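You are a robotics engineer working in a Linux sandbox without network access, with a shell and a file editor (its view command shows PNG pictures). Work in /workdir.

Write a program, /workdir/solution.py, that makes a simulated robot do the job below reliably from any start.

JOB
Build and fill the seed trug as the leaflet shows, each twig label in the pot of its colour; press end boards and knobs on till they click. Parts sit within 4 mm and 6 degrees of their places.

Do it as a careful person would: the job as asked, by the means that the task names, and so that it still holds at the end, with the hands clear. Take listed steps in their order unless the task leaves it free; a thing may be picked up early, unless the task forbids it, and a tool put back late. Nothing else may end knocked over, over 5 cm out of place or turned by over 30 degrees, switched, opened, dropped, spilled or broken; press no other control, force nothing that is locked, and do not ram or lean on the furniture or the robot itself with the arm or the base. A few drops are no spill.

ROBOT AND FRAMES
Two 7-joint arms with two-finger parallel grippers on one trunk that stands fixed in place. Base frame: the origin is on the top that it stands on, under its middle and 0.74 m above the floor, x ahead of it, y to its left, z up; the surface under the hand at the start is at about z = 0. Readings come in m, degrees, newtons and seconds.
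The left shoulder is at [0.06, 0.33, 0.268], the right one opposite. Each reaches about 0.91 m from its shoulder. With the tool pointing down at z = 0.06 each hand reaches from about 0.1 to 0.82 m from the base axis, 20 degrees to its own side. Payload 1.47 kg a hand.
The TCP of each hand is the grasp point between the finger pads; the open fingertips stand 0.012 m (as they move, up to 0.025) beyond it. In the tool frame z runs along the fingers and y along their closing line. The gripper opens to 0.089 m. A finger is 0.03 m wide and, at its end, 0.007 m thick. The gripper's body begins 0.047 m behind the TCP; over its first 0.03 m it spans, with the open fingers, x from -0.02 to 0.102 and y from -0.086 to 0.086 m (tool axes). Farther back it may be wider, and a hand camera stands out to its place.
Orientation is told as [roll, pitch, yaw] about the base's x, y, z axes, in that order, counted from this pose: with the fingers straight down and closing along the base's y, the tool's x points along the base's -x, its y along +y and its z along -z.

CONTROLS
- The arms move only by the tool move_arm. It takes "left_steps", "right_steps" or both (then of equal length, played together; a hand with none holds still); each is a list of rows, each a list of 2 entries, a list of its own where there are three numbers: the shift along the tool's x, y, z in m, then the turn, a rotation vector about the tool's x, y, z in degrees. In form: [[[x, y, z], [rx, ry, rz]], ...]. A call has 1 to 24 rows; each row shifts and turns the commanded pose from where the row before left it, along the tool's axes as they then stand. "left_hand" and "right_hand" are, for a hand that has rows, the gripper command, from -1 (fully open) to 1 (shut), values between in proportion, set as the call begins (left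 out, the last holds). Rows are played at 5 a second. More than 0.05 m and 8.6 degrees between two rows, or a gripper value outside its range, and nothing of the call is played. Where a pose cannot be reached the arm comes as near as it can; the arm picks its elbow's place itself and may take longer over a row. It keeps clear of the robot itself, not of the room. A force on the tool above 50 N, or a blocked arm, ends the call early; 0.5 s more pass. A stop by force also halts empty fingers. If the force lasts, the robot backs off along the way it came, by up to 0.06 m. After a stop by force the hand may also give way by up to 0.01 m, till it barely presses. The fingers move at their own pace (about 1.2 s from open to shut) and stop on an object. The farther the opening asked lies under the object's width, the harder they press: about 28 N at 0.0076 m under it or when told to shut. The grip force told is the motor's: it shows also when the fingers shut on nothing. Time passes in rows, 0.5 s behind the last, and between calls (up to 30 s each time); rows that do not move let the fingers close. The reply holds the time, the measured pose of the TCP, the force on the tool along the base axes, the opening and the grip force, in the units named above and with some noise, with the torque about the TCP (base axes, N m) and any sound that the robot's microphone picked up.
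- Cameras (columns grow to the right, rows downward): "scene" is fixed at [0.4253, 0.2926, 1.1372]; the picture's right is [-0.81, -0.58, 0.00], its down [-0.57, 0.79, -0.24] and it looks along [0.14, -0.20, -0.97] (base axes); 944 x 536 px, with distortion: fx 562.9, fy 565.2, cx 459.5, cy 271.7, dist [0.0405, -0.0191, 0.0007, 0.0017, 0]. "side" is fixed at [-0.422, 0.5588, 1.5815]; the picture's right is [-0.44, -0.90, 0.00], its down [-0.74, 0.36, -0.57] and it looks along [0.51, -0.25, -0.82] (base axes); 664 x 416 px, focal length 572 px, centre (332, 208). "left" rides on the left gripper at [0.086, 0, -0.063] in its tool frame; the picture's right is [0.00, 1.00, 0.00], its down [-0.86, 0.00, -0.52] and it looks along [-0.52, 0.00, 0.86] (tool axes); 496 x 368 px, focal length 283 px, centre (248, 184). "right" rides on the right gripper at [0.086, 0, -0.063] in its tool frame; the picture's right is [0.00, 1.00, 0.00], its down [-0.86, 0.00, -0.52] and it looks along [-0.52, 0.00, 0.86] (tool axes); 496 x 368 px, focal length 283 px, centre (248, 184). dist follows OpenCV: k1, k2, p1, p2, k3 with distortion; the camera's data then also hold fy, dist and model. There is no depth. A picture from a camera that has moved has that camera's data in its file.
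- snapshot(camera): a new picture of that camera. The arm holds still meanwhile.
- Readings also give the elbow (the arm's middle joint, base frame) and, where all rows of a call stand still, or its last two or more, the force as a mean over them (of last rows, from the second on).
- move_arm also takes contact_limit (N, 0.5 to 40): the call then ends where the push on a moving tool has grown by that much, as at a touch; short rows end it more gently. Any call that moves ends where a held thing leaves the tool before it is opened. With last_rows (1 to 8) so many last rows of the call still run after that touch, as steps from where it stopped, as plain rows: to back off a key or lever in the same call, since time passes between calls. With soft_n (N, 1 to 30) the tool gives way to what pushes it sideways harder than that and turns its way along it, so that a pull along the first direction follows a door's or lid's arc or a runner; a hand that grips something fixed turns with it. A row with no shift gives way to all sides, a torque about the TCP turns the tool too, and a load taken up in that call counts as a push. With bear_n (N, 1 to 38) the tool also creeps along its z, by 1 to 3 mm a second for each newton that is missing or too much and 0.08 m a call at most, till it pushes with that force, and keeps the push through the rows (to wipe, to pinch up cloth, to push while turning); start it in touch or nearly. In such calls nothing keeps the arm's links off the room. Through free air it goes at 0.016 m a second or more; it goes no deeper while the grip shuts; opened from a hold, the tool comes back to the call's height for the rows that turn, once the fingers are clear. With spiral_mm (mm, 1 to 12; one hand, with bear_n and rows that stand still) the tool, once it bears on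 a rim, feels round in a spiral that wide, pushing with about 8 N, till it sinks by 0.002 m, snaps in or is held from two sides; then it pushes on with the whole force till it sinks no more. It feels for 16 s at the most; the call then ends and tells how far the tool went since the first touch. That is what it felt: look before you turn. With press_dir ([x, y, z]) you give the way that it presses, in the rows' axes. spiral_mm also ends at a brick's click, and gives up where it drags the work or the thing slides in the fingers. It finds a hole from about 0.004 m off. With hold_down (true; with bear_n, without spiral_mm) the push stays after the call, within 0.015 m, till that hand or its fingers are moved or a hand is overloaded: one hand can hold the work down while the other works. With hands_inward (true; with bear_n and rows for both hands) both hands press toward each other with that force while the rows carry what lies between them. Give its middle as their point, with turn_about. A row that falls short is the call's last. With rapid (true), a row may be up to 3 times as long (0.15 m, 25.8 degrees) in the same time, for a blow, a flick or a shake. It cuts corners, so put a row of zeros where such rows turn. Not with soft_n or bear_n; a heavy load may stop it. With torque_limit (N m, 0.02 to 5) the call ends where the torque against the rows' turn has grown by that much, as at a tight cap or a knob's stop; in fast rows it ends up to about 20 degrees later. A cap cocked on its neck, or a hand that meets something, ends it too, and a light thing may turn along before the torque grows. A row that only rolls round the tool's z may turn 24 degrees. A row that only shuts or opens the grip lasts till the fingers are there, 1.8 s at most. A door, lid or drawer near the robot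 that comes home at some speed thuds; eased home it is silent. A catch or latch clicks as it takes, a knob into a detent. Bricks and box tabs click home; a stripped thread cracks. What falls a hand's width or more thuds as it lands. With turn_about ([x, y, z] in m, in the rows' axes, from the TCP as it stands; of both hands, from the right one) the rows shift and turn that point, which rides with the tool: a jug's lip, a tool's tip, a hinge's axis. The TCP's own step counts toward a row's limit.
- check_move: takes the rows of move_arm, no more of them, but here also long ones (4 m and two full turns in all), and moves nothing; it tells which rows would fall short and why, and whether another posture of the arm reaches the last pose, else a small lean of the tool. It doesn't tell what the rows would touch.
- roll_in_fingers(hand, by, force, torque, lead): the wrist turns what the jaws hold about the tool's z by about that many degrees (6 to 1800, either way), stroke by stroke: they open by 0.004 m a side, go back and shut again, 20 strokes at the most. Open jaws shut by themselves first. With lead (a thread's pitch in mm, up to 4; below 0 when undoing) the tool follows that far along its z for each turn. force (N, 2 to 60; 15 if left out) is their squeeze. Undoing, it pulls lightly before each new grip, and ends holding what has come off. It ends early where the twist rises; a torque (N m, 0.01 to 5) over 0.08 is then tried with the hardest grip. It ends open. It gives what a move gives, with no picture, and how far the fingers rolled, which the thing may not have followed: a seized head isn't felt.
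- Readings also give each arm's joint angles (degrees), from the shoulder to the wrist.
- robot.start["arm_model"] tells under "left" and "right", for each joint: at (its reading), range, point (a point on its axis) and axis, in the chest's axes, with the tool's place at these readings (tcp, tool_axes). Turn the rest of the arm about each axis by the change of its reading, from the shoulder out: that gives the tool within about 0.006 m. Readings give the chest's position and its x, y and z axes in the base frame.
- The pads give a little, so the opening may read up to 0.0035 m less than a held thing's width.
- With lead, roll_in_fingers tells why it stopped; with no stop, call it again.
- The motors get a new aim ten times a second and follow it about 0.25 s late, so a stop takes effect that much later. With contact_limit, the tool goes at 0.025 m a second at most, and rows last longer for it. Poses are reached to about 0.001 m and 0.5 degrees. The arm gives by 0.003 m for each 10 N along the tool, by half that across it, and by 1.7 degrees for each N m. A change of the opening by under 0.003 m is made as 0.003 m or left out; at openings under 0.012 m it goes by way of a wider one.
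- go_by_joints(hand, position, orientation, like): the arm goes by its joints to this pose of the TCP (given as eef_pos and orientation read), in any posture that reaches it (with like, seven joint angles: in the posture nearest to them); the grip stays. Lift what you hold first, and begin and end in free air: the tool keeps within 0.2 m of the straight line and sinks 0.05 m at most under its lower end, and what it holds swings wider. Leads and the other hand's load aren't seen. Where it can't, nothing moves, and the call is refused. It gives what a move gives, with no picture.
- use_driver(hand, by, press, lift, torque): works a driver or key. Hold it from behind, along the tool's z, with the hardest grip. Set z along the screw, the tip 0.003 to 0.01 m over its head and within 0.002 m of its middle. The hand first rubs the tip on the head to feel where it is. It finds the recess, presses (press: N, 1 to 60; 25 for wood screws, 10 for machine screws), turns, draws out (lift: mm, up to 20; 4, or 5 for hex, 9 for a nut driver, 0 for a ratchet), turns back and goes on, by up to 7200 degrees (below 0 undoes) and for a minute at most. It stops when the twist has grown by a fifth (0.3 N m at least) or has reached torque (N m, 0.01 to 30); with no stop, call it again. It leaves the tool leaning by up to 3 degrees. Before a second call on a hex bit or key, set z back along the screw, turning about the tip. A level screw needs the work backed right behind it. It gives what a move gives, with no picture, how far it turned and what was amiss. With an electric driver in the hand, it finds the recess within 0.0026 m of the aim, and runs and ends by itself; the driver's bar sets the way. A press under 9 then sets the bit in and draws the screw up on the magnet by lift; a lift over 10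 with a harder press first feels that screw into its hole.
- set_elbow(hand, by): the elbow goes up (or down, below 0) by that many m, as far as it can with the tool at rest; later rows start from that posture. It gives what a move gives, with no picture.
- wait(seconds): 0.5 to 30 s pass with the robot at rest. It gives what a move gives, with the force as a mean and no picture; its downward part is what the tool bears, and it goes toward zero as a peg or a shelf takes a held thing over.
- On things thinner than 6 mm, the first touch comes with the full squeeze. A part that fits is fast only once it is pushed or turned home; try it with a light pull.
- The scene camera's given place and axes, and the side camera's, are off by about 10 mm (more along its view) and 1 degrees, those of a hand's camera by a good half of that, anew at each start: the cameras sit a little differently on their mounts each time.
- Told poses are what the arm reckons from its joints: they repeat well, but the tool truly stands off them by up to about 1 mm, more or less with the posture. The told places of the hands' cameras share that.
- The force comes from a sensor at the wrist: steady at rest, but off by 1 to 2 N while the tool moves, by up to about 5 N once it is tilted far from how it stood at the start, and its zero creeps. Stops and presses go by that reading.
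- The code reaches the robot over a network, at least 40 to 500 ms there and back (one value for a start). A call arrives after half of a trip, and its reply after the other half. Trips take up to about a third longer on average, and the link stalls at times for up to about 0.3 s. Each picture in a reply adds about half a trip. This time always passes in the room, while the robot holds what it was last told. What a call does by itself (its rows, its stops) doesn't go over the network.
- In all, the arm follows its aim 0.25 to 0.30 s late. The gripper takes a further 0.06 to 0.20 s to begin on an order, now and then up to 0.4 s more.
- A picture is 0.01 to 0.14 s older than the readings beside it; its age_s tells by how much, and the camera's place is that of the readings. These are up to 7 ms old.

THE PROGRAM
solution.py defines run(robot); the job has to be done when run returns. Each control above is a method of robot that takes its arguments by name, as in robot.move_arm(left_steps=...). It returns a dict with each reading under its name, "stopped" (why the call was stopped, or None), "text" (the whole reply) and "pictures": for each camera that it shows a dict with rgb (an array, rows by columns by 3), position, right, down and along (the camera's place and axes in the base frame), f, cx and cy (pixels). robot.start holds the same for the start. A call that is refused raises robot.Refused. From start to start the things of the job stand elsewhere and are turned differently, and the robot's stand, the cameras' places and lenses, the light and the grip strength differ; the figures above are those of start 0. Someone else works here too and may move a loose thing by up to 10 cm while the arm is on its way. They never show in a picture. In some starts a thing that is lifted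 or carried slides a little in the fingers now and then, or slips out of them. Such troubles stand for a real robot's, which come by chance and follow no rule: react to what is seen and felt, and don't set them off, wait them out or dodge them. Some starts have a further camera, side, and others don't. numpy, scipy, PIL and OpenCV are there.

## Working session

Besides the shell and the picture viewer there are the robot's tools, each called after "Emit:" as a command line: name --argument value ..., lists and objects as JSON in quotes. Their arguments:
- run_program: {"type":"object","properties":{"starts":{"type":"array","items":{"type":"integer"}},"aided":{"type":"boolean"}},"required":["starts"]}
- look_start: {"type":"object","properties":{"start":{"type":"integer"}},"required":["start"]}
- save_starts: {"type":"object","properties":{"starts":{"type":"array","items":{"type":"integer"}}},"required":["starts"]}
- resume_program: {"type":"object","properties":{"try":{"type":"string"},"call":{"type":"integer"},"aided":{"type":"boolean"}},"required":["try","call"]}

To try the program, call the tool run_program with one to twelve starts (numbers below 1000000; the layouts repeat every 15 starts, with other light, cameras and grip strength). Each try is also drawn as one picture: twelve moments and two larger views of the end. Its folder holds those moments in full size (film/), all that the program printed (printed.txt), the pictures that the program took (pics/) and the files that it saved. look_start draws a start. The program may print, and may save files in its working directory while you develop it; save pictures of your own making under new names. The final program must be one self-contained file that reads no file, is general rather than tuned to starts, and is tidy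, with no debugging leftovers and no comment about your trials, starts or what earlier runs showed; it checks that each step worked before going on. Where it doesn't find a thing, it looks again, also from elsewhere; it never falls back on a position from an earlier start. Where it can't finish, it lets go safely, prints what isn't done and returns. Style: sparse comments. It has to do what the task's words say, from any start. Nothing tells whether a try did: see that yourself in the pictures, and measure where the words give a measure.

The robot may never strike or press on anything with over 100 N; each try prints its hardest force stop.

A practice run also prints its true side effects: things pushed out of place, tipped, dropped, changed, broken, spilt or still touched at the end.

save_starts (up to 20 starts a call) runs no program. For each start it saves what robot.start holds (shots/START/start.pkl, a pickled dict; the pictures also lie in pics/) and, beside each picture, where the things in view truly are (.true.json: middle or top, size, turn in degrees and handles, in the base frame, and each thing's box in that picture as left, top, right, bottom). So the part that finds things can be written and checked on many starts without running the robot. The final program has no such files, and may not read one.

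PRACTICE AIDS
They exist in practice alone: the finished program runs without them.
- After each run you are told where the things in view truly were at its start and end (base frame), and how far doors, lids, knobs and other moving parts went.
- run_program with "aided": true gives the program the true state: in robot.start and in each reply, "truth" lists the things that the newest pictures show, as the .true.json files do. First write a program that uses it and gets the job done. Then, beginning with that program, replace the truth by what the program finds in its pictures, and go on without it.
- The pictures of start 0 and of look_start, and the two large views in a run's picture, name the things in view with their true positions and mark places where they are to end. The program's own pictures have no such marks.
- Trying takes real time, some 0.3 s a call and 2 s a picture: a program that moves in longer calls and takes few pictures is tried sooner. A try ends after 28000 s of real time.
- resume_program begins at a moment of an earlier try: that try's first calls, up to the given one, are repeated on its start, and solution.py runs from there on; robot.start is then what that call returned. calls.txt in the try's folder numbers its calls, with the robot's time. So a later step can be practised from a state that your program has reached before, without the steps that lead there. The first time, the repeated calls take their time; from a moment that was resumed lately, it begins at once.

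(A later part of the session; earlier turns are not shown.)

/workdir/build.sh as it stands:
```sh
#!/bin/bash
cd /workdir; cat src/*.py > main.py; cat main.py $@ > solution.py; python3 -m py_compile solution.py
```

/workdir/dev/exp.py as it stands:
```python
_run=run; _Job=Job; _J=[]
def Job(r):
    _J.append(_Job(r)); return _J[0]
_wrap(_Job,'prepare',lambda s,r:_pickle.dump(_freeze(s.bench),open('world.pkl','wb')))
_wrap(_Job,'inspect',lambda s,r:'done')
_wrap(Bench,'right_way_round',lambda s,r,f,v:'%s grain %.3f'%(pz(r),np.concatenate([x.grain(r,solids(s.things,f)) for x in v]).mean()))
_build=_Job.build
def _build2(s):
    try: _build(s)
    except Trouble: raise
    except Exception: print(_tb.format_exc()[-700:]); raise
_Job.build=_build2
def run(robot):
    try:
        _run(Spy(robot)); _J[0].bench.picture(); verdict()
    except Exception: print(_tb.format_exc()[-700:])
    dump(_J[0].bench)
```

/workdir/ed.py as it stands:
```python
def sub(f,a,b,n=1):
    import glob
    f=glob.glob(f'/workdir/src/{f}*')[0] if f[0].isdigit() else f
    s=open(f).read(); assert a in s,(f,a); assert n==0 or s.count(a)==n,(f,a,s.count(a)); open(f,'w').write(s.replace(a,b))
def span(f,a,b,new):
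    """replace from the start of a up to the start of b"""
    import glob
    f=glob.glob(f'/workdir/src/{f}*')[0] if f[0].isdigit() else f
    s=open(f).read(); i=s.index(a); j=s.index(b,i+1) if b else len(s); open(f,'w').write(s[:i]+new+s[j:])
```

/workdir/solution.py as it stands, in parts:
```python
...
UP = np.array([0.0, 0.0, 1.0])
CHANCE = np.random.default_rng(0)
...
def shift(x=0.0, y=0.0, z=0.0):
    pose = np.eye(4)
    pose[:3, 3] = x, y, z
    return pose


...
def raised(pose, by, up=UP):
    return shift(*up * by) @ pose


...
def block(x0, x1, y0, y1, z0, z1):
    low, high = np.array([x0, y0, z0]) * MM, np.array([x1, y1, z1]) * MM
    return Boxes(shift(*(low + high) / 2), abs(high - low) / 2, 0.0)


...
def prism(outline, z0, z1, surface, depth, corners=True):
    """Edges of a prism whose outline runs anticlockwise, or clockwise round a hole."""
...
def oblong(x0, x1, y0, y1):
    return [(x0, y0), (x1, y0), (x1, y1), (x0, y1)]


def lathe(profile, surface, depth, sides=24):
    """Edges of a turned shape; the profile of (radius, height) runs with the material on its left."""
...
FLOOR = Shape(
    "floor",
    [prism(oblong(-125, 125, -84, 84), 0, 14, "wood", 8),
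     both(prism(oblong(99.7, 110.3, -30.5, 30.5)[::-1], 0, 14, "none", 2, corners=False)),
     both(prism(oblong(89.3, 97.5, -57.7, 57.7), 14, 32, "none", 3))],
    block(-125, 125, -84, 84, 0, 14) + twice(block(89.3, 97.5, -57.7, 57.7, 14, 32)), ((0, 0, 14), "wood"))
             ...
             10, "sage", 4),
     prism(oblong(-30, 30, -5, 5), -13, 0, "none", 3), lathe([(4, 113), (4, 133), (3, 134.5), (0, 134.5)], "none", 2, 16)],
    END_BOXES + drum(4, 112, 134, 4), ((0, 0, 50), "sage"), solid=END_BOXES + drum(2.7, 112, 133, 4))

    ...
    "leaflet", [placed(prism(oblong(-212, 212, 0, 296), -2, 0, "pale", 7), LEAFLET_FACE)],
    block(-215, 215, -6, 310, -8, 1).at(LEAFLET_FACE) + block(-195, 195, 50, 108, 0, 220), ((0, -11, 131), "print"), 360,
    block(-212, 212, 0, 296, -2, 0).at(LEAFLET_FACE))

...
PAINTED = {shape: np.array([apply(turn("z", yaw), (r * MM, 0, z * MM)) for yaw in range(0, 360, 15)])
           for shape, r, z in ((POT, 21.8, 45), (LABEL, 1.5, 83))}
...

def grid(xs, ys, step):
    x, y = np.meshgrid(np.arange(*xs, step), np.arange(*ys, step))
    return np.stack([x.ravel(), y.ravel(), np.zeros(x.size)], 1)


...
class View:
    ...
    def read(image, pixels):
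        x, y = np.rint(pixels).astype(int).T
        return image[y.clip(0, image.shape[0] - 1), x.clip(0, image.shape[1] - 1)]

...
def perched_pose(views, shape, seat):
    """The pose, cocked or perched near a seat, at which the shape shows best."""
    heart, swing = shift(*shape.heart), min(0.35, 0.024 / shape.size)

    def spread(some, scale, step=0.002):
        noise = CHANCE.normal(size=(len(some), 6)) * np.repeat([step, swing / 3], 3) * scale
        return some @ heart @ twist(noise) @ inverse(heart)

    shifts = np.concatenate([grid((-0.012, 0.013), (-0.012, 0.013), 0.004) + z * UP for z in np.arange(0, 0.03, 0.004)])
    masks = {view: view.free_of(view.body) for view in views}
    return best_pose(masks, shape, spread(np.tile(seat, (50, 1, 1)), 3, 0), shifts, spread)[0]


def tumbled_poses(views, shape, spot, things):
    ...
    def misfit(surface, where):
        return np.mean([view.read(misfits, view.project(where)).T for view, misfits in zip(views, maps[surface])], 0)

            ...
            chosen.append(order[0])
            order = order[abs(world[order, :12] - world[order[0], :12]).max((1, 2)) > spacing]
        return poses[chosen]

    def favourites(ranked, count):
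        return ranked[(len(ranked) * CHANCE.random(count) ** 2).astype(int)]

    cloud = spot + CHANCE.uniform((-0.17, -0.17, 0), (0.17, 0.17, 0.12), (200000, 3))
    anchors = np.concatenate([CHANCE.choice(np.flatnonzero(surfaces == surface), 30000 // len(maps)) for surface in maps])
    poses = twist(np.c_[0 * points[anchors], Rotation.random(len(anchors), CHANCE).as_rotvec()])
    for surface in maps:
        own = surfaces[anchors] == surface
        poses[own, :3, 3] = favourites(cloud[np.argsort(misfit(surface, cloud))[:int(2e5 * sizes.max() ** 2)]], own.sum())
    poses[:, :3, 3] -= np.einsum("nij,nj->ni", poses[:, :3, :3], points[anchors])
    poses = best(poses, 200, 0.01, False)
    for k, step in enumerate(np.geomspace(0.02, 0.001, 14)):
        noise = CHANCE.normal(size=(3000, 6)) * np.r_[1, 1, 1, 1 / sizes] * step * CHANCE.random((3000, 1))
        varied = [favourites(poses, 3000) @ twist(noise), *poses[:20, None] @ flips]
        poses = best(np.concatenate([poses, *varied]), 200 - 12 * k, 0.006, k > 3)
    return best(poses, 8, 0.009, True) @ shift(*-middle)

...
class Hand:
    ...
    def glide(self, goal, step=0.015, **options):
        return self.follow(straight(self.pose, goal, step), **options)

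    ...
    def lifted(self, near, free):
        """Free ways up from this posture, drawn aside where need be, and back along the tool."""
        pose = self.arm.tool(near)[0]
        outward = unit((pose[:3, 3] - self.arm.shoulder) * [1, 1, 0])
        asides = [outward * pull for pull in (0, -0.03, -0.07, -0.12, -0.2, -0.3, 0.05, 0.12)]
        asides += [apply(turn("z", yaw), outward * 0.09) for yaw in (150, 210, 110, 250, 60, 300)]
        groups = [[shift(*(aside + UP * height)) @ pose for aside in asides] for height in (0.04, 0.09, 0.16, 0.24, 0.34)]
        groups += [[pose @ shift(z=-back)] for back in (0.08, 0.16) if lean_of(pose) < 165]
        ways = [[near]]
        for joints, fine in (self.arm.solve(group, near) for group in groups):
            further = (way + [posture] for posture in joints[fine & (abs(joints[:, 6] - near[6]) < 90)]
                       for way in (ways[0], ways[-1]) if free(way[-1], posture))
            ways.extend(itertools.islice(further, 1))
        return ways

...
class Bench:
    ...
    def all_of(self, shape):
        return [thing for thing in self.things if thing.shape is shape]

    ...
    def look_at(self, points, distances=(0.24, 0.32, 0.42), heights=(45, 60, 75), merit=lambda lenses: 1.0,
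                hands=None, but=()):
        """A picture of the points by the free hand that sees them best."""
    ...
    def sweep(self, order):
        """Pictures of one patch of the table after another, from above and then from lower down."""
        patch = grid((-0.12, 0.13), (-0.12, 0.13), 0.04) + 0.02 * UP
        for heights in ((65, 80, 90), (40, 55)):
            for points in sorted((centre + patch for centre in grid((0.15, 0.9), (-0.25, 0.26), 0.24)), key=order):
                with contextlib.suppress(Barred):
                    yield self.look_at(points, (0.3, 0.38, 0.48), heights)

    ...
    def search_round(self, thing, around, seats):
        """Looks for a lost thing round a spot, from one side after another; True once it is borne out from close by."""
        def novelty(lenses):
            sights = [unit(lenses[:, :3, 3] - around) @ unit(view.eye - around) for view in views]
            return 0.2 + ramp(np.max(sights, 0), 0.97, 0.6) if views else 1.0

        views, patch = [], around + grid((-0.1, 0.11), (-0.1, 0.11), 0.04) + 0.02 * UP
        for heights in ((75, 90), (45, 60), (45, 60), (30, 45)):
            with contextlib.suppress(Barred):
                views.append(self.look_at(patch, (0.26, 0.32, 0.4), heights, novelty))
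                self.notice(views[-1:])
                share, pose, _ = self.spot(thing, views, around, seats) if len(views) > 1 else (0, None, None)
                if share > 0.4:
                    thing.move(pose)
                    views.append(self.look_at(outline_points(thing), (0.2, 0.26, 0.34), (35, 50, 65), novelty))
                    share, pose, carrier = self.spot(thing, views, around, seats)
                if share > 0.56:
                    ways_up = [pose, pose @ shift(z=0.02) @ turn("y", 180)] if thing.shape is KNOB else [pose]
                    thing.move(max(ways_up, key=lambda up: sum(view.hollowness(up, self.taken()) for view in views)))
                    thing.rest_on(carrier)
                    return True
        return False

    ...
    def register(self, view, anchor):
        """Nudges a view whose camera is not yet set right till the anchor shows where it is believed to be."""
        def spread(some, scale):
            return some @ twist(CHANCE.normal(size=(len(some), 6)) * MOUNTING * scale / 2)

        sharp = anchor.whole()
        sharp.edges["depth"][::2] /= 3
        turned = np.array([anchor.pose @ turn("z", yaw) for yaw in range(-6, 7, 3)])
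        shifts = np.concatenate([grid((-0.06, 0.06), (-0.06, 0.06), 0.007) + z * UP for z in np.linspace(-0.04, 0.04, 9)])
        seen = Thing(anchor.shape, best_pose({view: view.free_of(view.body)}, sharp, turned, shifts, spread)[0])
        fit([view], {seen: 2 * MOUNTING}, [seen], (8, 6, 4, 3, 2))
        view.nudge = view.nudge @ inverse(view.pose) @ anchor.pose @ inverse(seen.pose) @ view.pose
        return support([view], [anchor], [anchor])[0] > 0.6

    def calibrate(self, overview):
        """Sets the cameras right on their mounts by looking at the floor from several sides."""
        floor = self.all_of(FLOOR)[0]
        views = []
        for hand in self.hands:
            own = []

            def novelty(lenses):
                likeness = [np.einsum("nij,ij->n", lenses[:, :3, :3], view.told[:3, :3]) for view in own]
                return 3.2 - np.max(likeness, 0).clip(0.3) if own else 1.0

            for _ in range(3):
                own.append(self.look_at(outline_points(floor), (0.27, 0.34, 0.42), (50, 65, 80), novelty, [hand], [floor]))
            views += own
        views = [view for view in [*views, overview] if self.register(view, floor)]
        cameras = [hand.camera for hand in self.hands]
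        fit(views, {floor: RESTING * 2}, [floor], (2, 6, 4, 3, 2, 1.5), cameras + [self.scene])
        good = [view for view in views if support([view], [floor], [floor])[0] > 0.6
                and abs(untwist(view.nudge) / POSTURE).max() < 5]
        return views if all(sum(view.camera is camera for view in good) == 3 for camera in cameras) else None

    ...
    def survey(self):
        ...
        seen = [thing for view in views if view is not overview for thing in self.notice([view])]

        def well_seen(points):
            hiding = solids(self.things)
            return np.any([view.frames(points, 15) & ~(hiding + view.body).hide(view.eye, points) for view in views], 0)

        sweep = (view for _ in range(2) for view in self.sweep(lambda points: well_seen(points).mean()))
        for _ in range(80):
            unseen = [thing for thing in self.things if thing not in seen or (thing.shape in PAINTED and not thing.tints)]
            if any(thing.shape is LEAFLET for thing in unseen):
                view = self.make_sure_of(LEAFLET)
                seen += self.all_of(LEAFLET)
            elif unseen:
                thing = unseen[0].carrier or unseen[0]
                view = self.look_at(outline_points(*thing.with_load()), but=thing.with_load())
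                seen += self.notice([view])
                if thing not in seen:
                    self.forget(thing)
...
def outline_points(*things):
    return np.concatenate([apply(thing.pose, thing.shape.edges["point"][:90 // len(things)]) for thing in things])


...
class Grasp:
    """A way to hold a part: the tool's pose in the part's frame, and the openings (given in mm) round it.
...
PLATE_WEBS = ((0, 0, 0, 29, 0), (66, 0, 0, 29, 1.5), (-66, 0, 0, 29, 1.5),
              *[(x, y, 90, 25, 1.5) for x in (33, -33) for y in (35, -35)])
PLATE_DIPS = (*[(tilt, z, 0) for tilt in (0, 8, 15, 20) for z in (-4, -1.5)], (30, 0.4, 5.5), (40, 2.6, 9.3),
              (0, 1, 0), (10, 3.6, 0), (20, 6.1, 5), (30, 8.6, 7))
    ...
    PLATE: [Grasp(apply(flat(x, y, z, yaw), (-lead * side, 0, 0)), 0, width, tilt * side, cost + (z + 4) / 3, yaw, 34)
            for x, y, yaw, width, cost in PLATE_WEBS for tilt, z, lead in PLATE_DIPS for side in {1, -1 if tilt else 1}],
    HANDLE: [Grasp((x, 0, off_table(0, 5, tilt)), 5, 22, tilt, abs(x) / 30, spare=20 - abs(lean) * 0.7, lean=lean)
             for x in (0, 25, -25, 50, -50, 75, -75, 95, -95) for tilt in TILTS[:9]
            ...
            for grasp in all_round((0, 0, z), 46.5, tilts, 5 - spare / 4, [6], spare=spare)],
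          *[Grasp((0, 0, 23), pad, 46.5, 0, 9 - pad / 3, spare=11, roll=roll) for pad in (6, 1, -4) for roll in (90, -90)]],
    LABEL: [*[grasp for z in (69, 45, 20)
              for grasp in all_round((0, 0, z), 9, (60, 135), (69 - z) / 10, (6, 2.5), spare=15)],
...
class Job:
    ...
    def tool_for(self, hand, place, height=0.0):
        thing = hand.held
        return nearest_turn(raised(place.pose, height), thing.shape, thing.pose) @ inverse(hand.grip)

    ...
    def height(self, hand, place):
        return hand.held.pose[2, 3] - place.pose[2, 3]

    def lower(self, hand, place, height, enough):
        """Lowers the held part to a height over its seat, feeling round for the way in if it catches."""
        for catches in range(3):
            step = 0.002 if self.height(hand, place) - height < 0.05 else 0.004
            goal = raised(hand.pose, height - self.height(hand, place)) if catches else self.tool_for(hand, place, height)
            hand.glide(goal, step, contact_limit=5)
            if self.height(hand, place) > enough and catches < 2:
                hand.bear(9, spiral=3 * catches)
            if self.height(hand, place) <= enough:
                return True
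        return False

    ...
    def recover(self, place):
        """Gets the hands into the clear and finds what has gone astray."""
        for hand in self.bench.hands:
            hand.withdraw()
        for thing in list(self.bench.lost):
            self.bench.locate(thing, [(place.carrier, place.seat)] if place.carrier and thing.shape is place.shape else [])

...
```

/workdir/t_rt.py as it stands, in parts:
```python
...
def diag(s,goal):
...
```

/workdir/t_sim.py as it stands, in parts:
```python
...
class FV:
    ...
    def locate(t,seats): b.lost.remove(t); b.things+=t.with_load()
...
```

```bash
cd /workdir && python3 - <<'E'
from ed import sub
sub('30','''     prism(oblong(-30, 30, -5, 5), -13, 0, "none", 3), lathe([(4, 113), (4, 133), (3, 134.5), (0, 134.5)], "none", 2, 16)],''','''     prism(oblong(-30, 30, -5, 5), -13, 0, "none", 3),
     lathe([(4, 113), (4, 133), (3, 134.5), (0, 134.5)], "none", 2, 16)],''')
sub('30','''block(-195, 195, 50, 108, 0, 220), ((0, -11, 131), "print"), 360,
    block(-212''','''block(-195, 195, 50, 108, 0, 220),
    ((0, -11, 131), "print"), 360, block(-212''')
sub('40','''    anchors = np.concatenate([CHANCE.choice(np.flatnonzero(surfaces == surface), 30000 // len(maps)) for surface in maps])''','''    anchors = np.concatenate([CHANCE.choice(np.flatnonzero(surfaces == one), 30000 // len(maps)) for one in maps])''')
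sub('40','''        own = surfaces[anchors] == surface
        poses[own, :3, 3] = favourites(cloud[np.argsort(misfit(surface, cloud))[:int(2e5 * sizes.max() ** 2)]], own.sum())''','''        own, ranked = surfaces[anchors] == surface, cloud[np.argsort(misfit(surface, cloud))]
        poses[own, :3, 3] = favourites(ranked[:int(len(cloud) * sizes.max() ** 2)], own.sum())''')
sub('50','''        groups = [[shift(*(aside + UP * height)) @ pose for aside in asides] for height in (0.04, 0.09, 0.16, 0.24, 0.34)]''','''        groups = [[shift(*(aside + UP * z)) @ pose for aside in asides] for z in (0.04, 0.09, 0.16, 0.24, 0.34)]''')
sub('40','''def grid(xs, ys, step):
    x, y = np.meshgrid(np.arange(*xs, step), np.arange(*ys, step))
    return np.stack([x.ravel(), y.ravel(), np.zeros(x.size)], 1)''','''def grid(xs, ys, step, heights=(0.0,)):
    z, y, x = np.meshgrid(heights, np.arange(*ys, step), np.arange(*xs, step), indexing="ij")
    return np.stack([x.ravel(), y.ravel(), z.ravel()], 1)''')
sub('40','''np.concatenate([grid((-0.012, 0.013), (-0.012, 0.013), 0.004) + z * UP for z in np.arange(0, 0.03, 0.004)])''','''grid((-0.012, 0.013), (-0.012, 0.013), 0.004, np.arange(0, 0.03, 0.004))''')
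sub('60','''np.concatenate([grid((-0.06, 0.06), (-0.06, 0.06), 0.007) + z * UP for z in np.linspace(-0.04, 0.04, 9)])''','''grid((-0.06, 0.06), (-0.06, 0.06), 0.007, np.linspace(-0.04, 0.04, 9))''')
sub('60','''grid((-0.12, 0.13), (-0.12, 0.13), 0.04) + 0.02 * UP''','''grid((-0.12, 0.13), (-0.12, 0.13), 0.04, [0.02])''')
sub('60','''grid((-0.1, 0.11), (-0.1, 0.11), 0.04) + 0.02 * UP''','''grid((-0.1, 0.11), (-0.1, 0.11), 0.04, [0.02])''')
sub('60','''        floor = self.all_of(FLOOR)[0]
        views = []
''','''        floor = self.all_of(FLOOR)[0]
        views, points = [], outline_points(floor)
''')
sub('60','''self.look_at(outline_points(floor), (0.27''','''self.look_at(points, (0.27''')
sub('60','''            unseen = [thing for thing in self.things if thing not in seen or (thing.shape in PAINTED and not thing.tints)]''','''            unseen = [thing for thing in self.things
                      if thing not in seen or (thing.shape in PAINTED and not thing.tints)]''')
sub('70','''            for x, y, yaw, width, cost in PLATE_WEBS for tilt, z, lead in PLATE_DIPS for side in {1, -1 if tilt else 1}],''','''            for x, y, yaw, width, cost in PLATE_WEBS for tilt, z, lead in PLATE_DIPS
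            for side in ((1, -1) if tilt else (1,))],''')
sub('70','''          *[Grasp((0, 0, 23), pad, 46.5, 0, 9 - pad / 3, spare=11, roll=roll) for pad in (6, 1, -4) for roll in (90, -90)]],''','''          *[Grasp((0, 0, 23), pad, 46.5, 0, 9 - pad / 3, spare=11, roll=roll)
            for pad in (6, 1, -4) for roll in (90, -90)]],''')
sub('80','''            step = 0.002 if self.height(hand, place) - height < 0.05 else 0.004
            goal = raised(hand.pose, height - self.height(hand, place)) if catches else self.tool_for(hand, place, height)
            hand.glide(goal, step, contact_limit=5)''','''            way = self.height(hand, place) - height
            goal = raised(hand.pose, -way) if catches else self.tool_for(hand, place, height)
            hand.glide(goal, 0.002 if way < 0.05 else 0.004, contact_limit=5)''')
sub('80','''            self.bench.locate(thing, [(place.carrier, place.seat)] if place.carrier and thing.shape is place.shape else [])''','''            belongs = place.carrier and thing.shape is place.shape
            self.bench.locate(thing, [(place.carrier, place.seat)] if belongs else [])''')
E
awk 'length>120 {print FILENAME": "FNR": "$0}' src/*.py; ./build.sh; python3 - <<'E'
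import ast,re,collections
s=open('/workdir/solution.py').read(); t=ast.parse(s)
names=collections.Counter(re.findall(r'\b\w+\b',s))
d=[n.name for n in ast.walk(t) if isinstance(n,(ast.FunctionDef,ast.ClassDef))]+[x.id for n in t.body if isinstance(n,ast.Assign) for g in n.targets for x in ast.walk(g) if isinstance(x,ast.Name)]
print([n for n in d if names[n]<2])
at={n.attr for n in ast.walk(t) if isinstance(n,ast.Attribute) and isinstance(n.ctx,ast.Store)}-{n.attr for n in ast.walk(t) if isinstance(n,ast.Attribute) and isinstance(n.ctx,ast.Load)}
print(at)
for f in ast.walk(t):
    if isinstance(f,ast.FunctionDef):
        st={n.id for n in ast.walk(f) if isinstance(n,ast.Name) and isinstance(n.ctx,ast.Store)}|{a.arg for a in f.args.args}; ld={n.id for n in ast.walk(f) if isinstance(n,ast.Name) and isinstance(n.ctx,ast.Load)}
        if st-ld-{'_','self'}: print(f.name,st-ld)
E
python3 -m pyflakes solution.py 2>&1 | head; grep -n "= fit(\|fit(.*)\[" src/*.py; cat sims.sh; ./build.sh dev/00_log.py dev/exp.py; time ./sims.sh t_sim.py 2 9 2>&1 | tail -6 | cut -c1-200
```

```text
['run', '__len__', '__add__']
set()
python3.13: No module named pyflakes
#!/bin/bash
cd /workdir; export OMP_NUM_THREADS=1; printf '%s\n' ${@:2} | xargs -P2 -n1 python3 $1 2>&1 | sort -n
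2: 423 calls 734s robot, 116s cpu | knob right t60 c12.8; green pot left t50 c3.8 VIA (550.0 190.0 
9: 378 calls 659s robot, 85s cpu | 
real	1m57.621s
user	3m14.716s
sys	0m5.960s
```

```bash
cd /workdir && python3 - <<'E'
from ed import sub
sub('40','''    deviations = np.sqrt(np.diag(np.linalg.inv(normal)))
    return {thing: deviations[place[thing]] for thing in slack}
''','')
sub('40','''    frames in `axes`. Returns the standard deviations that remain for each thing.
''','''    frames in `axes`.
''')
E
grep -n "fit(" src/*.py | cut -c1-110; rm -rf src_old6; cp -r src src_old6; ./build.sh dev/00_log.py dev/exp.py
```

```text
src/40_sight.py:307:    def misfit(surface, where):
src/40_sight.py:313:        costs = sum(misfit(surface, world[:, surfaces == surface]).sum(1) for surface in m
src/40_sight.py:330:        own, ranked = surfaces[anchors] == surface, cloud[np.argsort(misfit(surface, cloud
src/40_sight.py:350:def fit(views, slack, things, reaches=(4, 3, 2, 1.5), cameras=(), axes=None):
src/50_hand.py:135:            fit(views, {thing: self.grip_slack()}, things, (6, 4, 2.5, 1.5), axes={thing: s
src/60_bench.py:127:        fit(views, {thing: slack}, self.things, (6, 4, 2.5, 1.5))
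src/60_bench.py:140:        fit(views, {thing: PERCHED}, self.things, (6, 4, 2.5, 1.5))
src/60_bench.py:220:                fit(views, {thing: slack}, things, (8, 6, 4, 2.5, 1.5))
src/60_bench.py:304:        fit([view], {seen: 2 * MOUNTING}, [seen], (8, 6, 4, 3, 2))
src/60_bench.py:324:        fit(views, {floor: RESTING * 2}, [floor], (2, 6, 4, 3, 2, 1.5), cameras + [self.sc
src/60_bench.py:331:        fit(views, {thing: RESTING for thing in self.things if not thing.carrier}, self.th
src/80_job.py:250:            fit(views, {thing: hand.grip_slack(), carrier: NUDGED}, bench.things, (2.5, 1.5)
src/80_job.py:320:            fit(views, slack, bench.things, (6, 4, 2.5, 1.5))
```

Emit:
run_program --starts '[105,106,107,108,109,110,111,112,113,114]' --aided true

```text
start 105: the program ran to its end; ended at 1382 s after 653 calls; force stops 0; side effects: none; picture: runs/042_start105/film.png
truly, at the start (base frame, m): trug floor middle [0.509, 0.02, 0.016], turned 0.0 degrees; side slat middle [0.189, -0.046, 0.029], turned 174.0 degrees; side slat middle [0.183, -0.098, 0.029], turned 174.0 degrees; pot plate middle [0.772, -0.035, 0.012], turned 177.0 degrees; red thumb pot middle [0.835, 0.201, 0.023], turned 154.0 degrees; red twig label middle [0.207, 0.035, 0.049], turned 173.0 degrees; yellow thumb pot middle [0.1, 0.133, 0.023], turned -73.0 degrees; yellow twig label middle [0.088, 0.05, 0.049], turned 173.0 degrees; blue thumb pot middle [0.229, -0.213, 0.023], turned -89.0 degrees; blue twig label middle [0.286, 0.025, 0.049], turned 173.0 degrees; purple thumb pot middle [0.216, 0.153, 0.023], turned 89.0 degrees; purple twig label middle [0.128, 0.045, 0.049], turned 173.0 degrees; white thumb pot middle [0.503, 0.222, 0.023], turned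 51.0 degrees; white twig label middle [0.167, 0.04, 0.049], turned 173.0 degrees; green thumb pot middle [0.62, 0.287, 0.023], turned 168.0 degrees; green twig label middle [0.247, 0.03, 0.049], turned 173.0 degrees
truly, at the end (base frame, m): trug floor middle [0.508, 0.02, 0.016], turned 0.0 degrees; side slat middle [0.508, 0.09, 0.033], turned 180.0 degrees; side slat middle [0.508, -0.05, 0.033], turned 180.0 degrees; pot plate middle [0.507, 0.02, 0.035], turned 180.0 degrees; red thumb pot middle [0.441, 0.055, 0.037], turned -15.0 degrees; red twig label middle [0.441, 0.054, 0.07], turned -128.0 degrees; yellow thumb pot middle [0.508, 0.056, 0.037], turned -119.0 degrees; yellow twig label middle [0.508, 0.055, 0.07], turned -168.0 degrees; blue thumb pot middle [0.574, 0.055, 0.037], turned -8.0 degrees; blue twig label middle [0.575, 0.054, 0.07], turned 153.0 degrees; purple thumb pot middle [0.44, -0.015, 0.037], turned 27.0 degrees; purple twig label middle [0.44, -0.015, 0.07], turned -140.0 degrees; white thumb pot middle [0.508, -0.014, 0.037], turned 51.0 degrees; white twig label middle [0.508, -0.014, 0.07], turned -179.0 degrees; green thumb pot middle [0.572, -0.016, 0.037], turned 97.0 degrees; green twig label middle [0.571, -0.016, 0.07], turned 146.0 degrees
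The trug is built and filled.
TRUE board x0, slat x2 0.5/0, plate x1 1.0/0, b pot x6 2.2/0, label x6 3.2/0, andle x0, knob x0
real 1236 s cpu 214 s

start 106: the program ran to its end; ended at 1209 s after 626 calls; force stops 0; side effects: none; picture: runs/042_start106/film.png
truly, at the start (base frame, m): trug floor middle [0.496, 0.037, 0.016], turned 174.0 degrees; side slat middle [0.193, -0.119, 0.029], turned 171.0 degrees; side slat middle [0.185, -0.17, 0.029], turned 171.0 degrees; pot plate middle [0.755, -0.022, 0.012], turned 180.0 degrees; red thumb pot middle [0.859, 0.095, 0.023], turned -100.0 degrees; red twig label middle [0.247, -0.037, 0.049], turned -180.0 degrees; yellow thumb pot middle [0.459, 0.231, 0.023], turned -129.0 degrees; yellow twig label middle [0.127, -0.038, 0.049], turned -180.0 degrees; blue thumb pot middle [0.276, 0.287, 0.023], turned -94.0 degrees; blue twig label middle [0.327, -0.037, 0.049], turned -180.0 degrees; purple thumb pot middle [0.252, 0.16, 0.023], turned 23.0 degrees; purple twig label middle [0.167, -0.038, 0.049], turned -180.0 degrees; white thumb pot middle [0.668, 0.266, 0.023], turned -144.0 degrees; white twig label middle [0.207, -0.038, 0.049], turned -180.0 degrees; green thumb pot middle [0.717, 0.145, 0.023], turned 153.0 degrees; green twig label middle [0.287, -0.037, 0.049], turned -180.0 degrees
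truly, at the end (base frame, m): trug floor middle [0.496, 0.037, 0.016], turned 174.0 degrees; side slat middle [0.489, -0.032, 0.033], turned 175.0 degrees; side slat middle [0.502, 0.107, 0.033], turned 174.0 degrees; pot plate middle [0.496, 0.037, 0.035], turned 175.0 degrees; red thumb pot middle [0.558, -0.004, 0.037], turned -122.0 degrees; red twig label middle [0.558, -0.003, 0.07], turned -157.0 degrees; yellow thumb pot middle [0.493, 0.003, 0.037], turned 75.0 degrees; yellow twig label middle [0.493, 0.003, 0.07], turned -150.0 degrees; blue thumb pot middle [0.428, 0.008, 0.037], turned -48.0 degrees; blue twig label middle [0.427, 0.008, 0.07], turned -166.0 degrees; purple thumb pot middle [0.565, 0.066, 0.037], turned 10.0 degrees; purple twig label middle [0.565, 0.066, 0.07], turned -162.0 degrees; white thumb pot middle [0.499, 0.071, 0.037], turned -137.0 degrees; white twig label middle [0.5, 0.071, 0.07], turned -130.0 degrees; green thumb pot middle [0.433, 0.078, 0.037], turned 93.0 degrees; green twig label middle [0.433, 0.078, 0.07], turned -142.0 degrees
purple pot: the purple pot slipped out of the right hand
handle: the handle is not where it was
The trug is built and filled.
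TRUE board x0, slat x2 1.4/0, plate x1 0.0/0, b pot x6 1.7/0, label x6 1.7/0, andle x0, knob x0
real 1166 s cpu 227 s

start 107: the program ran to its end; ended at 1561 s after 713 calls; force stops 1, the hardest at 75 N; side effects: none; picture: runs/042_start107/film.png
truly, at the start (base frame, m): trug floor middle [0.487, 0.025, 0.016], turned -178.0 degrees; side slat middle [0.198, -0.038, 0.029], turned 176.0 degrees; side slat middle [0.195, -0.09, 0.029], turned 176.0 degrees; pot plate middle [0.746, -0.041, 0.012], turned -180.0 degrees; red thumb pot middle [0.664, 0.1, 0.023], turned -39.0 degrees; red twig label middle [0.238, 0.041, 0.049], turned 169.0 degrees; yellow thumb pot middle [0.442, 0.183, 0.023], turned -71.0 degrees; yellow twig label middle [0.12, 0.064, 0.049], turned 169.0 degrees; blue thumb pot middle [0.208, 0.241, 0.023], turned 140.0 degrees; blue twig label middle [0.316, 0.025, 0.049], turned 169.0 degrees; purple thumb pot middle [0.305, -0.145, 0.023], turned 11.0 degrees; purple twig label middle [0.159, 0.056, 0.049], turned 169.0 degrees; white thumb pot middle [0.606, 0.207, 0.023], turned -84.0 degrees; white twig label middle [0.198, 0.048, 0.049], turned 169.0 degrees; green thumb pot middle [0.912, 0.132, 0.023], turned -4.0 degrees; green twig label middle [0.277, 0.033, 0.049], turned 169.0 degrees
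truly, at the end (base frame, m): trug floor middle [0.486, 0.024, 0.016], turned -179.0 degrees; side slat middle [0.484, 0.094, 0.033], turned -179.0 degrees; side slat middle [0.488, -0.046, 0.033], turned -179.0 degrees; pot plate middle [0.486, 0.023, 0.035], turned -178.0 degrees; red thumb pot middle [0.554, -0.01, 0.037], turned -63.0 degrees; red twig label middle [0.553, -0.01, 0.07], turned 155.0 degrees; yellow thumb pot middle [0.486, -0.014, 0.037], turned -111.0 degrees; yellow twig label middle [0.486, -0.015, 0.07], turned 165.0 degrees; blue thumb pot middle [0.421, -0.014, 0.037], turned -141.0 degrees; blue twig label middle [0.42, -0.014, 0.07], turned 161.0 degrees; purple thumb pot middle [0.551, 0.059, 0.037], turned -155.0 degrees; purple twig label middle [0.55, 0.058, 0.07], turned 137.0 degrees; white thumb pot middle [0.485, 0.058, 0.037], turned -61.0 degrees; white twig label middle [0.484, 0.058, 0.07], turned 134.0 degrees; green thumb pot middle [0.418, 0.056, 0.037], turned -43.0 degrees; green twig label middle [0.417, 0.055, 0.07], turned 138.0 degrees
white pot: the white pot is not where it was
red label: the left arm was stopped on its way: stopped (left hand): the force on the tool passed its limit at 75 N (the readings are from after the stop); the commanded pose is now the measured one
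handle: the handle is not where it was
The trug is built and filled.
TRUE board x0, slat x2 0.9/0, plate x1 1.0/0, b pot x6 3.1/0, label x6 4.1/0, andle x0, knob x0
real 1341 s cpu 242 s

start 108: the program ran to its end; ended at 1283 s after 614 calls; force stops 0; side effects: none; picture: runs/042_start108/film.png
truly, at the start (base frame, m): trug floor middle [0.456, 0.104, 0.016], turned -88.0 degrees; side slat middle [0.192, -0.037, 0.029], turned 179.0 degrees; side slat middle [0.191, -0.089, 0.029], turned 179.0 degrees; pot plate middle [0.737, 0.013, 0.012], turned -165.0 degrees; red thumb pot middle [0.867, 0.168, 0.023], turned -97.0 degrees; red twig label middle [0.196, 0.066, 0.049], turned -179.0 degrees; yellow thumb pot middle [0.236, 0.156, 0.023], turned 157.0 degrees; yellow twig label middle [0.076, 0.064, 0.049], turned -179.0 degrees; blue thumb pot middle [0.13, -0.196, 0.023], turned 86.0 degrees; blue twig label middle [0.276, 0.067, 0.049], turned -179.0 degrees; purple thumb pot middle [0.221, 0.276, 0.023], turned 23.0 degrees; purple twig label middle [0.116, 0.065, 0.049], turned -179.0 degrees; white thumb pot middle [0.737, 0.19, 0.023], turned -103.0 degrees; white twig label middle [0.156, 0.066, 0.049], turned -179.0 degrees; green thumb pot middle [0.602, 0.192, 0.023], turned -141.0 degrees; green twig label middle [0.236, 0.067, 0.049], turned -179.0 degrees
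truly, at the end (base frame, m): trug floor middle [0.455, 0.104, 0.016], turned -88.0 degrees; side slat middle [0.385, 0.101, 0.033], turned -88.0 degrees; side slat middle [0.525, 0.107, 0.033], turned -88.0 degrees; pot plate middle [0.456, 0.104, 0.035], turned -87.0 degrees; red thumb pot middle [0.487, 0.171, 0.037], turned -30.0 degrees; red twig label middle [0.486, 0.172, 0.07], turned 60.0 degrees; yellow thumb pot middle [0.491, 0.106, 0.037], turned 145.0 degrees; yellow twig label middle [0.49, 0.105, 0.07], turned 176.0 degrees; blue thumb pot middle [0.494, 0.039, 0.037], turned 140.0 degrees; blue twig label middle [0.496, 0.039, 0.07], turned -155.0 degrees; purple thumb pot middle [0.418, 0.169, 0.037], turned -26.0 degrees; purple twig label middle [0.418, 0.169, 0.07], turned -155.0 degrees; white thumb pot middle [0.42, 0.103, 0.037], turned -83.0 degrees; white twig label middle [0.42, 0.102, 0.07], turned -167.0 degrees; green thumb pot middle [0.424, 0.036, 0.037], turned 152.0 degrees; green twig label middle [0.425, 0.036, 0.07], turned -175.0 degrees
The trug is built and filled.
TRUE board x0, slat x2 0.8/0, plate x1 1.0/0, b pot x6 1.9/0, label x6 3.7/3, andle x0, knob x0
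real 1153 s cpu 203 s

start 109: the program ran to its end; ended at 2837 s after 989 calls; force stops 0; side effects: none; picture: runs/042_start109/film.png
truly, at the start (base frame, m): trug floor middle [0.475, 0.032, 0.016], turned -179.0 degrees; side slat middle [0.199, -0.074, 0.029], turned -167.0 degrees; side slat middle [0.21, -0.124, 0.029], turned -167.0 degrees; pot plate middle [0.743, -0.072, 0.012], turned 168.0 degrees; red thumb pot middle [0.843, -0.24, 0.023], turned -87.0 degrees; red twig label middle [0.222, 0.035, 0.049], turned 166.0 degrees; yellow thumb pot middle [0.434, 0.292, 0.023], turned 154.0 degrees; yellow twig label middle [0.106, 0.064, 0.049], turned 166.0 degrees; blue thumb pot middle [0.136, 0.195, 0.023], turned 119.0 degrees; blue twig label middle [0.3, 0.015, 0.049], turned 166.0 degrees; purple thumb pot middle [0.337, 0.213, 0.023], turned 96.0 degrees; purple twig label middle [0.145, 0.054, 0.049], turned 166.0 degrees; white thumb pot middle [0.602, 0.192, 0.023], turned 179.0 degrees; white twig label middle [0.184, 0.044, 0.049], turned 166.0 degrees; green thumb pot middle [0.729, 0.149, 0.023], turned 135.0 degrees; green twig label middle [0.261, 0.025, 0.049], turned 166.0 degrees
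truly, at the end (base frame, m): trug floor middle [0.475, 0.033, 0.016], turned -179.0 degrees; side slat middle [0.473, 0.102, 0.033], turned -179.0 degrees; side slat middle [0.477, -0.038, 0.033], turned -179.0 degrees; pot plate middle [0.475, 0.032, 0.035], turned -178.0 degrees; red thumb pot middle [0.542, 0.0, 0.037], turned -96.0 degrees; red twig label middle [0.542, 0.001, 0.07], turned 134.0 degrees; yellow thumb pot middle [0.477, -0.003, 0.037], turned 148.0 degrees; yellow twig label middle [0.476, -0.003, 0.07], turned 142.0 degrees; blue thumb pot middle [0.413, -0.007, 0.04], turned -158.0 degrees; blue twig label middle [0.415, -0.017, 0.071], turned 113.0 degrees; purple thumb pot middle [0.54, 0.068, 0.037], turned 70.0 degrees; purple twig label middle [0.539, 0.068, 0.07], turned 107.0 degrees; white thumb pot middle [0.474, 0.067, 0.037], turned -167.0 degrees; white twig label middle [0.475, 0.068, 0.07], turned 109.0 degrees; green thumb pot middle [0.408, 0.066, 0.037], turned 63.0 degrees; green twig label middle [0.408, 0.066, 0.07], turned 133.0 degrees
blue pot: the blue pot is not where it was
handle: the handle does not sit right
handle: the handle is not where it was
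handle: the handle is not where it was
handle: the handle is not where it was
handle: no way to take the handle
handle: no way to take the handle
handle: no way to take the handle
Stopped: gave up on the handle.
Not done: handle, knob, knob.
TRUE board x0, slat x2 1.5/0, plate x1 1.0/0, b pot x6 5.9/13, label x6 14.9/20, andle x0, knob x0
real 2613 s cpu 1220 s

start 110: the program ran to its end; ended at 1228 s after 617 calls; force stops 0; side effects: none; picture: runs/042_start110/film.png
truly, at the start (base frame, m): trug floor middle [0.425, -0.017, 0.016], turned -3.0 degrees; side slat middle [0.713, 0.062, 0.029], turned -9.0 degrees; side slat middle [0.721, 0.114, 0.029], turned -9.0 degrees; pot plate middle [0.164, 0.023, 0.012], turned 6.0 degrees; red thumb pot middle [0.011, -0.114, 0.023], turned -25.0 degrees; red twig label middle [0.701, -0.043, 0.049], turned 5.0 degrees; yellow thumb pot middle [0.431, -0.192, 0.023], turned -23.0 degrees; yellow twig label middle [0.821, -0.032, 0.049], turned 5.0 degrees; blue thumb pot middle [0.536, -0.23, 0.023], turned -35.0 degrees; blue twig label middle [0.621, -0.051, 0.049], turned 5.0 degrees; purple thumb pot middle [0.779, -0.255, 0.023], turned 0.0 degrees; purple twig label middle [0.781, -0.036, 0.049], turned 5.0 degrees; white thumb pot middle [0.213, -0.169, 0.023], turned -144.0 degrees; white twig label middle [0.741, -0.04, 0.049], turned 5.0 degrees; green thumb pot middle [0.181, -0.304, 0.023], turned 55.0 degrees; green twig label middle [0.661, -0.047, 0.049], turned 5.0 degrees
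truly, at the end (base frame, m): trug floor middle [0.425, -0.018, 0.016], turned -3.0 degrees; side slat middle [0.422, -0.088, 0.033], turned -3.0 degrees; side slat middle [0.428, 0.052, 0.033], turned -3.0 degrees; pot plate middle [0.424, -0.018, 0.035], turned -3.0 degrees; red thumb pot middle [0.36, 0.021, 0.037], turned -5.0 degrees; red twig label middle [0.358, 0.02, 0.07], turned 6.0 degrees; yellow thumb pot middle [0.426, 0.018, 0.037], turned -18.0 degrees; yellow twig label middle [0.425, 0.017, 0.07], turned 9.0 degrees; blue thumb pot middle [0.492, 0.014, 0.037], turned -24.0 degrees; blue twig label middle [0.491, 0.013, 0.07], turned 99.0 degrees; purple thumb pot middle [0.358, -0.05, 0.037], turned 138.0 degrees; purple twig label middle [0.358, -0.051, 0.07], turned 146.0 degrees; white thumb pot middle [0.422, -0.053, 0.037], turned -178.0 degrees; white twig label middle [0.421, -0.053, 0.07], turned 11.0 degrees; green thumb pot middle [0.489, -0.056, 0.037], turned -158.0 degrees; green twig label middle [0.489, -0.056, 0.07], turned -30.0 degrees
The trug is built and filled.
TRUE board x0, slat x2 0.8/0, plate x1 1.0/0, b pot x6 1.3/0, label x6 3.0/3, andle x0, knob x0
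real 1120 s cpu 201 s

start 111: the program ran to its end; ended at 1202 s after 637 calls; force stops 0; side effects: none; picture: runs/042_start111/film.png
truly, at the start (base frame, m): trug floor middle [0.488, 0.125, 0.016], turned -172.0 degrees; side slat middle [0.222, -0.048, 0.029], turned 178.0 degrees; side slat middle [0.22, -0.1, 0.029], turned 178.0 degrees; pot plate middle [0.769, -0.028, 0.012], turned -171.0 degrees; red thumb pot middle [0.844, 0.217, 0.023], turned 82.0 degrees; red twig label middle [0.214, 0.032, 0.049], turned -178.0 degrees; yellow thumb pot middle [0.196, 0.23, 0.023], turned -122.0 degrees; yellow twig label middle [0.094, 0.028, 0.049], turned -178.0 degrees; blue thumb pot middle [0.21, -0.207, 0.023], turned 44.0 degrees; blue twig label middle [0.294, 0.035, 0.049], turned -178.0 degrees; purple thumb pot middle [0.287, 0.208, 0.023], turned -121.0 degrees; purple twig label middle [0.134, 0.029, 0.049], turned -178.0 degrees; white thumb pot middle [0.663, 0.276, 0.023], turned -62.0 degrees; white twig label middle [0.174, 0.031, 0.049], turned -178.0 degrees; green thumb pot middle [0.748, 0.139, 0.023], turned -115.0 degrees; green twig label middle [0.254, 0.034, 0.049], turned -178.0 degrees
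truly, at the end (base frame, m): trug floor middle [0.488, 0.125, 0.016], turned -172.0 degrees; side slat middle [0.478, 0.194, 0.033], turned -172.0 degrees; side slat middle [0.498, 0.055, 0.033], turned -172.0 degrees; pot plate middle [0.488, 0.125, 0.035], turned -172.0 degrees; red thumb pot middle [0.559, 0.1, 0.037], turned 67.0 degrees; red twig label middle [0.559, 0.099, 0.07], turned -101.0 degrees; yellow thumb pot middle [0.492, 0.091, 0.037], turned -171.0 degrees; yellow twig label middle [0.493, 0.09, 0.07], turned -156.0 degrees; blue thumb pot middle [0.427, 0.081, 0.037], turned 50.0 degrees; blue twig label middle [0.427, 0.08, 0.07], turned 171.0 degrees; purple thumb pot middle [0.547, 0.168, 0.037], turned -166.0 degrees; purple twig label middle [0.548, 0.168, 0.07], turned -100.0 degrees; white thumb pot middle [0.484, 0.16, 0.037], turned -136.0 degrees; white twig label middle [0.485, 0.161, 0.07], turned 109.0 degrees; green thumb pot middle [0.418, 0.15, 0.037], turned 23.0 degrees; green twig label middle [0.418, 0.152, 0.07], turned 126.0 degrees
blue pot: the blue pot is not where it was
knob: the knob is no longer over its place
The trug is built and filled.
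TRUE board x0, slat x2 0.8/0, plate x1 0.0/0, b pot x6 1.7/0, label x6 2.3/4, andle x0, knob x0
real 1173 s cpu 221 s

start 112: the program ran to its end; ended at 1874 s after 865 calls; force stops 0; side effects: none; picture: runs/042_start112/film.png
truly, at the start (base frame, m): trug floor middle [0.444, 0.222, 0.016], turned -27.0 degrees; side slat middle [0.205, -0.049, 0.029], turned 180.0 degrees; side slat middle [0.205, -0.101, 0.029], turned 180.0 degrees; pot plate middle [0.778, -0.007, 0.012], turned -160.0 degrees; red thumb pot middle [0.851, 0.159, 0.023], turned 21.0 degrees; red twig label middle [0.27, 0.007, 0.049], turned -179.0 degrees; yellow thumb pot middle [0.236, 0.104, 0.023], turned 37.0 degrees; yellow twig label middle [0.15, 0.006, 0.049], turned -179.0 degrees; blue thumb pot middle [0.139, 0.245, 0.023], turned -52.0 degrees; blue twig label middle [0.35, 0.008, 0.049], turned -179.0 degrees; purple thumb pot middle [0.102, 0.128, 0.023], turned 84.0 degrees; purple twig label middle [0.19, 0.006, 0.049], turned -179.0 degrees; white thumb pot middle [0.559, -0.001, 0.023], turned -87.0 degrees; white twig label middle [0.23, 0.007, 0.049], turned -179.0 degrees; green thumb pot middle [0.663, 0.292, 0.023], turned -68.0 degrees; green twig label middle [0.31, 0.008, 0.049], turned -179.0 degrees
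truly, at the end (base frame, m): trug floor middle [0.442, 0.222, 0.016], turned -27.0 degrees; side slat middle [0.41, 0.16, 0.033], turned 153.0 degrees; side slat middle [0.474, 0.285, 0.033], turned 153.0 degrees; pot plate middle [0.443, 0.222, 0.035], turned 153.0 degrees; red thumb pot middle [0.4, 0.284, 0.037], turned 136.0 degrees; red twig label middle [0.399, 0.284, 0.07], turned -16.0 degrees; yellow thumb pot middle [0.458, 0.254, 0.037], turned 50.0 degrees; yellow twig label middle [0.457, 0.255, 0.07], turned -104.0 degrees; blue thumb pot middle [0.517, 0.223, 0.037], turned 79.0 degrees; blue twig label middle [0.516, 0.223, 0.07], turned -135.0 degrees; purple thumb pot middle [0.368, 0.221, 0.037], turned 19.0 degrees; purple twig label middle [0.367, 0.22, 0.07], turned 123.0 degrees; white thumb pot middle [0.426, 0.191, 0.037], turned -110.0 degrees; white twig label middle [0.425, 0.19, 0.07], turned 133.0 degrees; green thumb pot middle [0.485, 0.161, 0.037], turned -114.0 degrees; green twig label middle [0.484, 0.162, 0.07], turned -151.0 degrees
blue pot: the blue pot slipped out of the right hand
handle: the handle is not where it was
handle: the fingers did not get to the handle
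handle: the fingers did not get to the handle
handle: the fingers did not get to the handle
handle: the fingers did not get to the handle
handle: the fingers did not get to the handle
handle: the fingers did not get to the handle
handle: the fingers did not get to the handle
knob: the knob slipped out of the right hand
knob: the fingers missed the knob
knob: the knob does not sit right
knob: the fingers missed the knob
The trug is built and filled.
TRUE board x0, slat x2 0.8/0, plate x1 1.0/0, b pot x6 1.3/0, label x6 2.0/3, andle x0, knob x0
real 1623 s cpu 404 s

start 113: the program ran to its end; ended at 68 s after 31 calls; force stops 1, the hardest at 54 N; side effects: none; picture: runs/042_start113/film.png
truly, at the start (base frame, m): trug floor middle [0.59, 0.025, 0.016], turned 180.0 degrees; side slat middle [0.254, -0.045, 0.029], turned -172.0 degrees; side slat middle [0.261, -0.096, 0.029], turned -172.0 degrees; pot plate middle [0.857, -0.007, 0.012], turned 153.0 degrees; red thumb pot middle [0.865, 0.176, 0.023], turned 108.0 degrees; red twig label middle [0.295, 0.034, 0.049], turned 178.0 degrees; yellow thumb pot middle [0.372, 0.204, 0.023], turned -154.0 degrees; yellow twig label middle [0.175, 0.038, 0.049], turned 178.0 degrees; blue thumb pot middle [0.31, 0.124, 0.023], turned -96.0 degrees; blue twig label middle [0.375, 0.032, 0.049], turned 178.0 degrees; purple thumb pot middle [0.282, -0.217, 0.023], turned 77.0 degrees; purple twig label middle [0.215, 0.037, 0.049], turned 178.0 degrees; white thumb pot middle [0.41, 0.119, 0.023], turned -133.0 degrees; white twig label middle [0.255, 0.036, 0.049], turned 178.0 degrees; green thumb pot middle [0.555, 0.167, 0.023], turned -87.0 degrees; green twig label middle [0.335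, 0.033, 0.049], turned 178.0 degrees
truly, at the end (base frame, m): trug floor middle [0.581, 0.076, 0.016], turned -173.0 degrees; side slat middle [0.254, -0.045, 0.029], turned -172.0 degrees; side slat middle [0.261, -0.096, 0.029], turned -172.0 degrees; pot plate middle [0.857, -0.007, 0.012], turned 153.0 degrees; red thumb pot middle [0.865, 0.176, 0.023], turned 108.0 degrees; red twig label middle [0.295, 0.034, 0.049], turned 178.0 degrees; yellow thumb pot middle [0.372, 0.204, 0.023], turned -154.0 degrees; yellow twig label middle [0.175, 0.038, 0.049], turned 178.0 degrees; blue thumb pot middle [0.31, 0.124, 0.023], turned -96.0 degrees; blue twig label middle [0.375, 0.032, 0.049], turned 178.0 degrees; purple thumb pot middle [0.282, -0.217, 0.023], turned 77.0 degrees; purple twig label middle [0.215, 0.037, 0.049], turned 178.0 degrees; white thumb pot middle [0.41, 0.119, 0.023], turned -133.0 degrees; white twig label middle [0.255, 0.036, 0.049], turned 178.0 degrees; green thumb pot middle [0.553, 0.175, 0.023], turned -93.0 degrees; green twig label middle [0.335, 0.033, 0.049], turned 178.0 degrees
Stopped: the right arm was stopped on its way: stopped (right hand): the force on the tool passed its limit at 54 N (the readings are from after the stop); the commanded pose is now the measured one.
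Not done: no part of the trug is built.
real 85 s cpu 16 s

start 114: the program ran to its end; ended at 1128 s after 586 calls; force stops 0; side effects: none; picture: runs/042_start114/film.png
truly, at the start (base frame, m): trug floor middle [0.491, 0.013, 0.016], turned 178.0 degrees; side slat middle [0.191, -0.032, 0.029], turned -180.0 degrees; side slat middle [0.191, -0.084, 0.029], turned -180.0 degrees; pot plate middle [0.75, -0.021, 0.012], turned -176.0 degrees; red thumb pot middle [0.661, 0.201, 0.023], turned 11.0 degrees; red twig label middle [0.23, 0.02, 0.049], turned 180.0 degrees; yellow thumb pot middle [0.571, 0.148, 0.023], turned 173.0 degrees; yellow twig label middle [0.11, 0.02, 0.049], turned 180.0 degrees; blue thumb pot middle [0.287, 0.117, 0.023], turned 40.0 degrees; blue twig label middle [0.31, 0.02, 0.049], turned 180.0 degrees; purple thumb pot middle [0.197, 0.177, 0.023], turned -45.0 degrees; purple twig label middle [0.15, 0.02, 0.049], turned 180.0 degrees; white thumb pot middle [0.796, 0.168, 0.023], turned 137.0 degrees; white twig label middle [0.19, 0.02, 0.049], turned 180.0 degrees; green thumb pot middle [0.665, -0.146, 0.023], turned 65.0 degrees; green twig label middle [0.27, 0.02, 0.049], turned 180.0 degrees
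truly, at the end (base frame, m): trug floor middle [0.492, 0.013, 0.016], turned 178.0 degrees; side slat middle [0.495, 0.083, 0.033], turned 178.0 degrees; side slat middle [0.489, -0.057, 0.033], turned 178.0 degrees; pot plate middle [0.492, 0.013, 0.035], turned 178.0 degrees; red thumb pot middle [0.556, -0.024, 0.037], turned -18.0 degrees; red twig label middle [0.556, -0.024, 0.07], turned -119.0 degrees; yellow thumb pot middle [0.491, -0.022, 0.037], turned -128.0 degrees; yellow twig label middle [0.492, -0.021, 0.07], turned -170.0 degrees; blue thumb pot middle [0.424, -0.019, 0.037], turned 65.0 degrees; blue twig label middle [0.425, -0.019, 0.07], turned 164.0 degrees; purple thumb pot middle [0.561, 0.044, 0.037], turned -70.0 degrees; purple twig label middle [0.56, 0.044, 0.07], turned 126.0 degrees; white thumb pot middle [0.493, 0.049, 0.037], turned 37.0 degrees; white twig label middle [0.493, 0.049, 0.07], turned 78.0 degrees; green thumb pot middle [0.428, 0.051, 0.037], turned 106.0 degrees; green twig label middle [0.427, 0.051, 0.07], turned 133.0 degrees
The trug is built and filled.
TRUE board x0, slat x2 0.8/0, plate x1 0.0/0, b pot x6 2.5/0, label x6 1.9/3, andle x0, knob x0
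real 1085 s cpu 191 s
```

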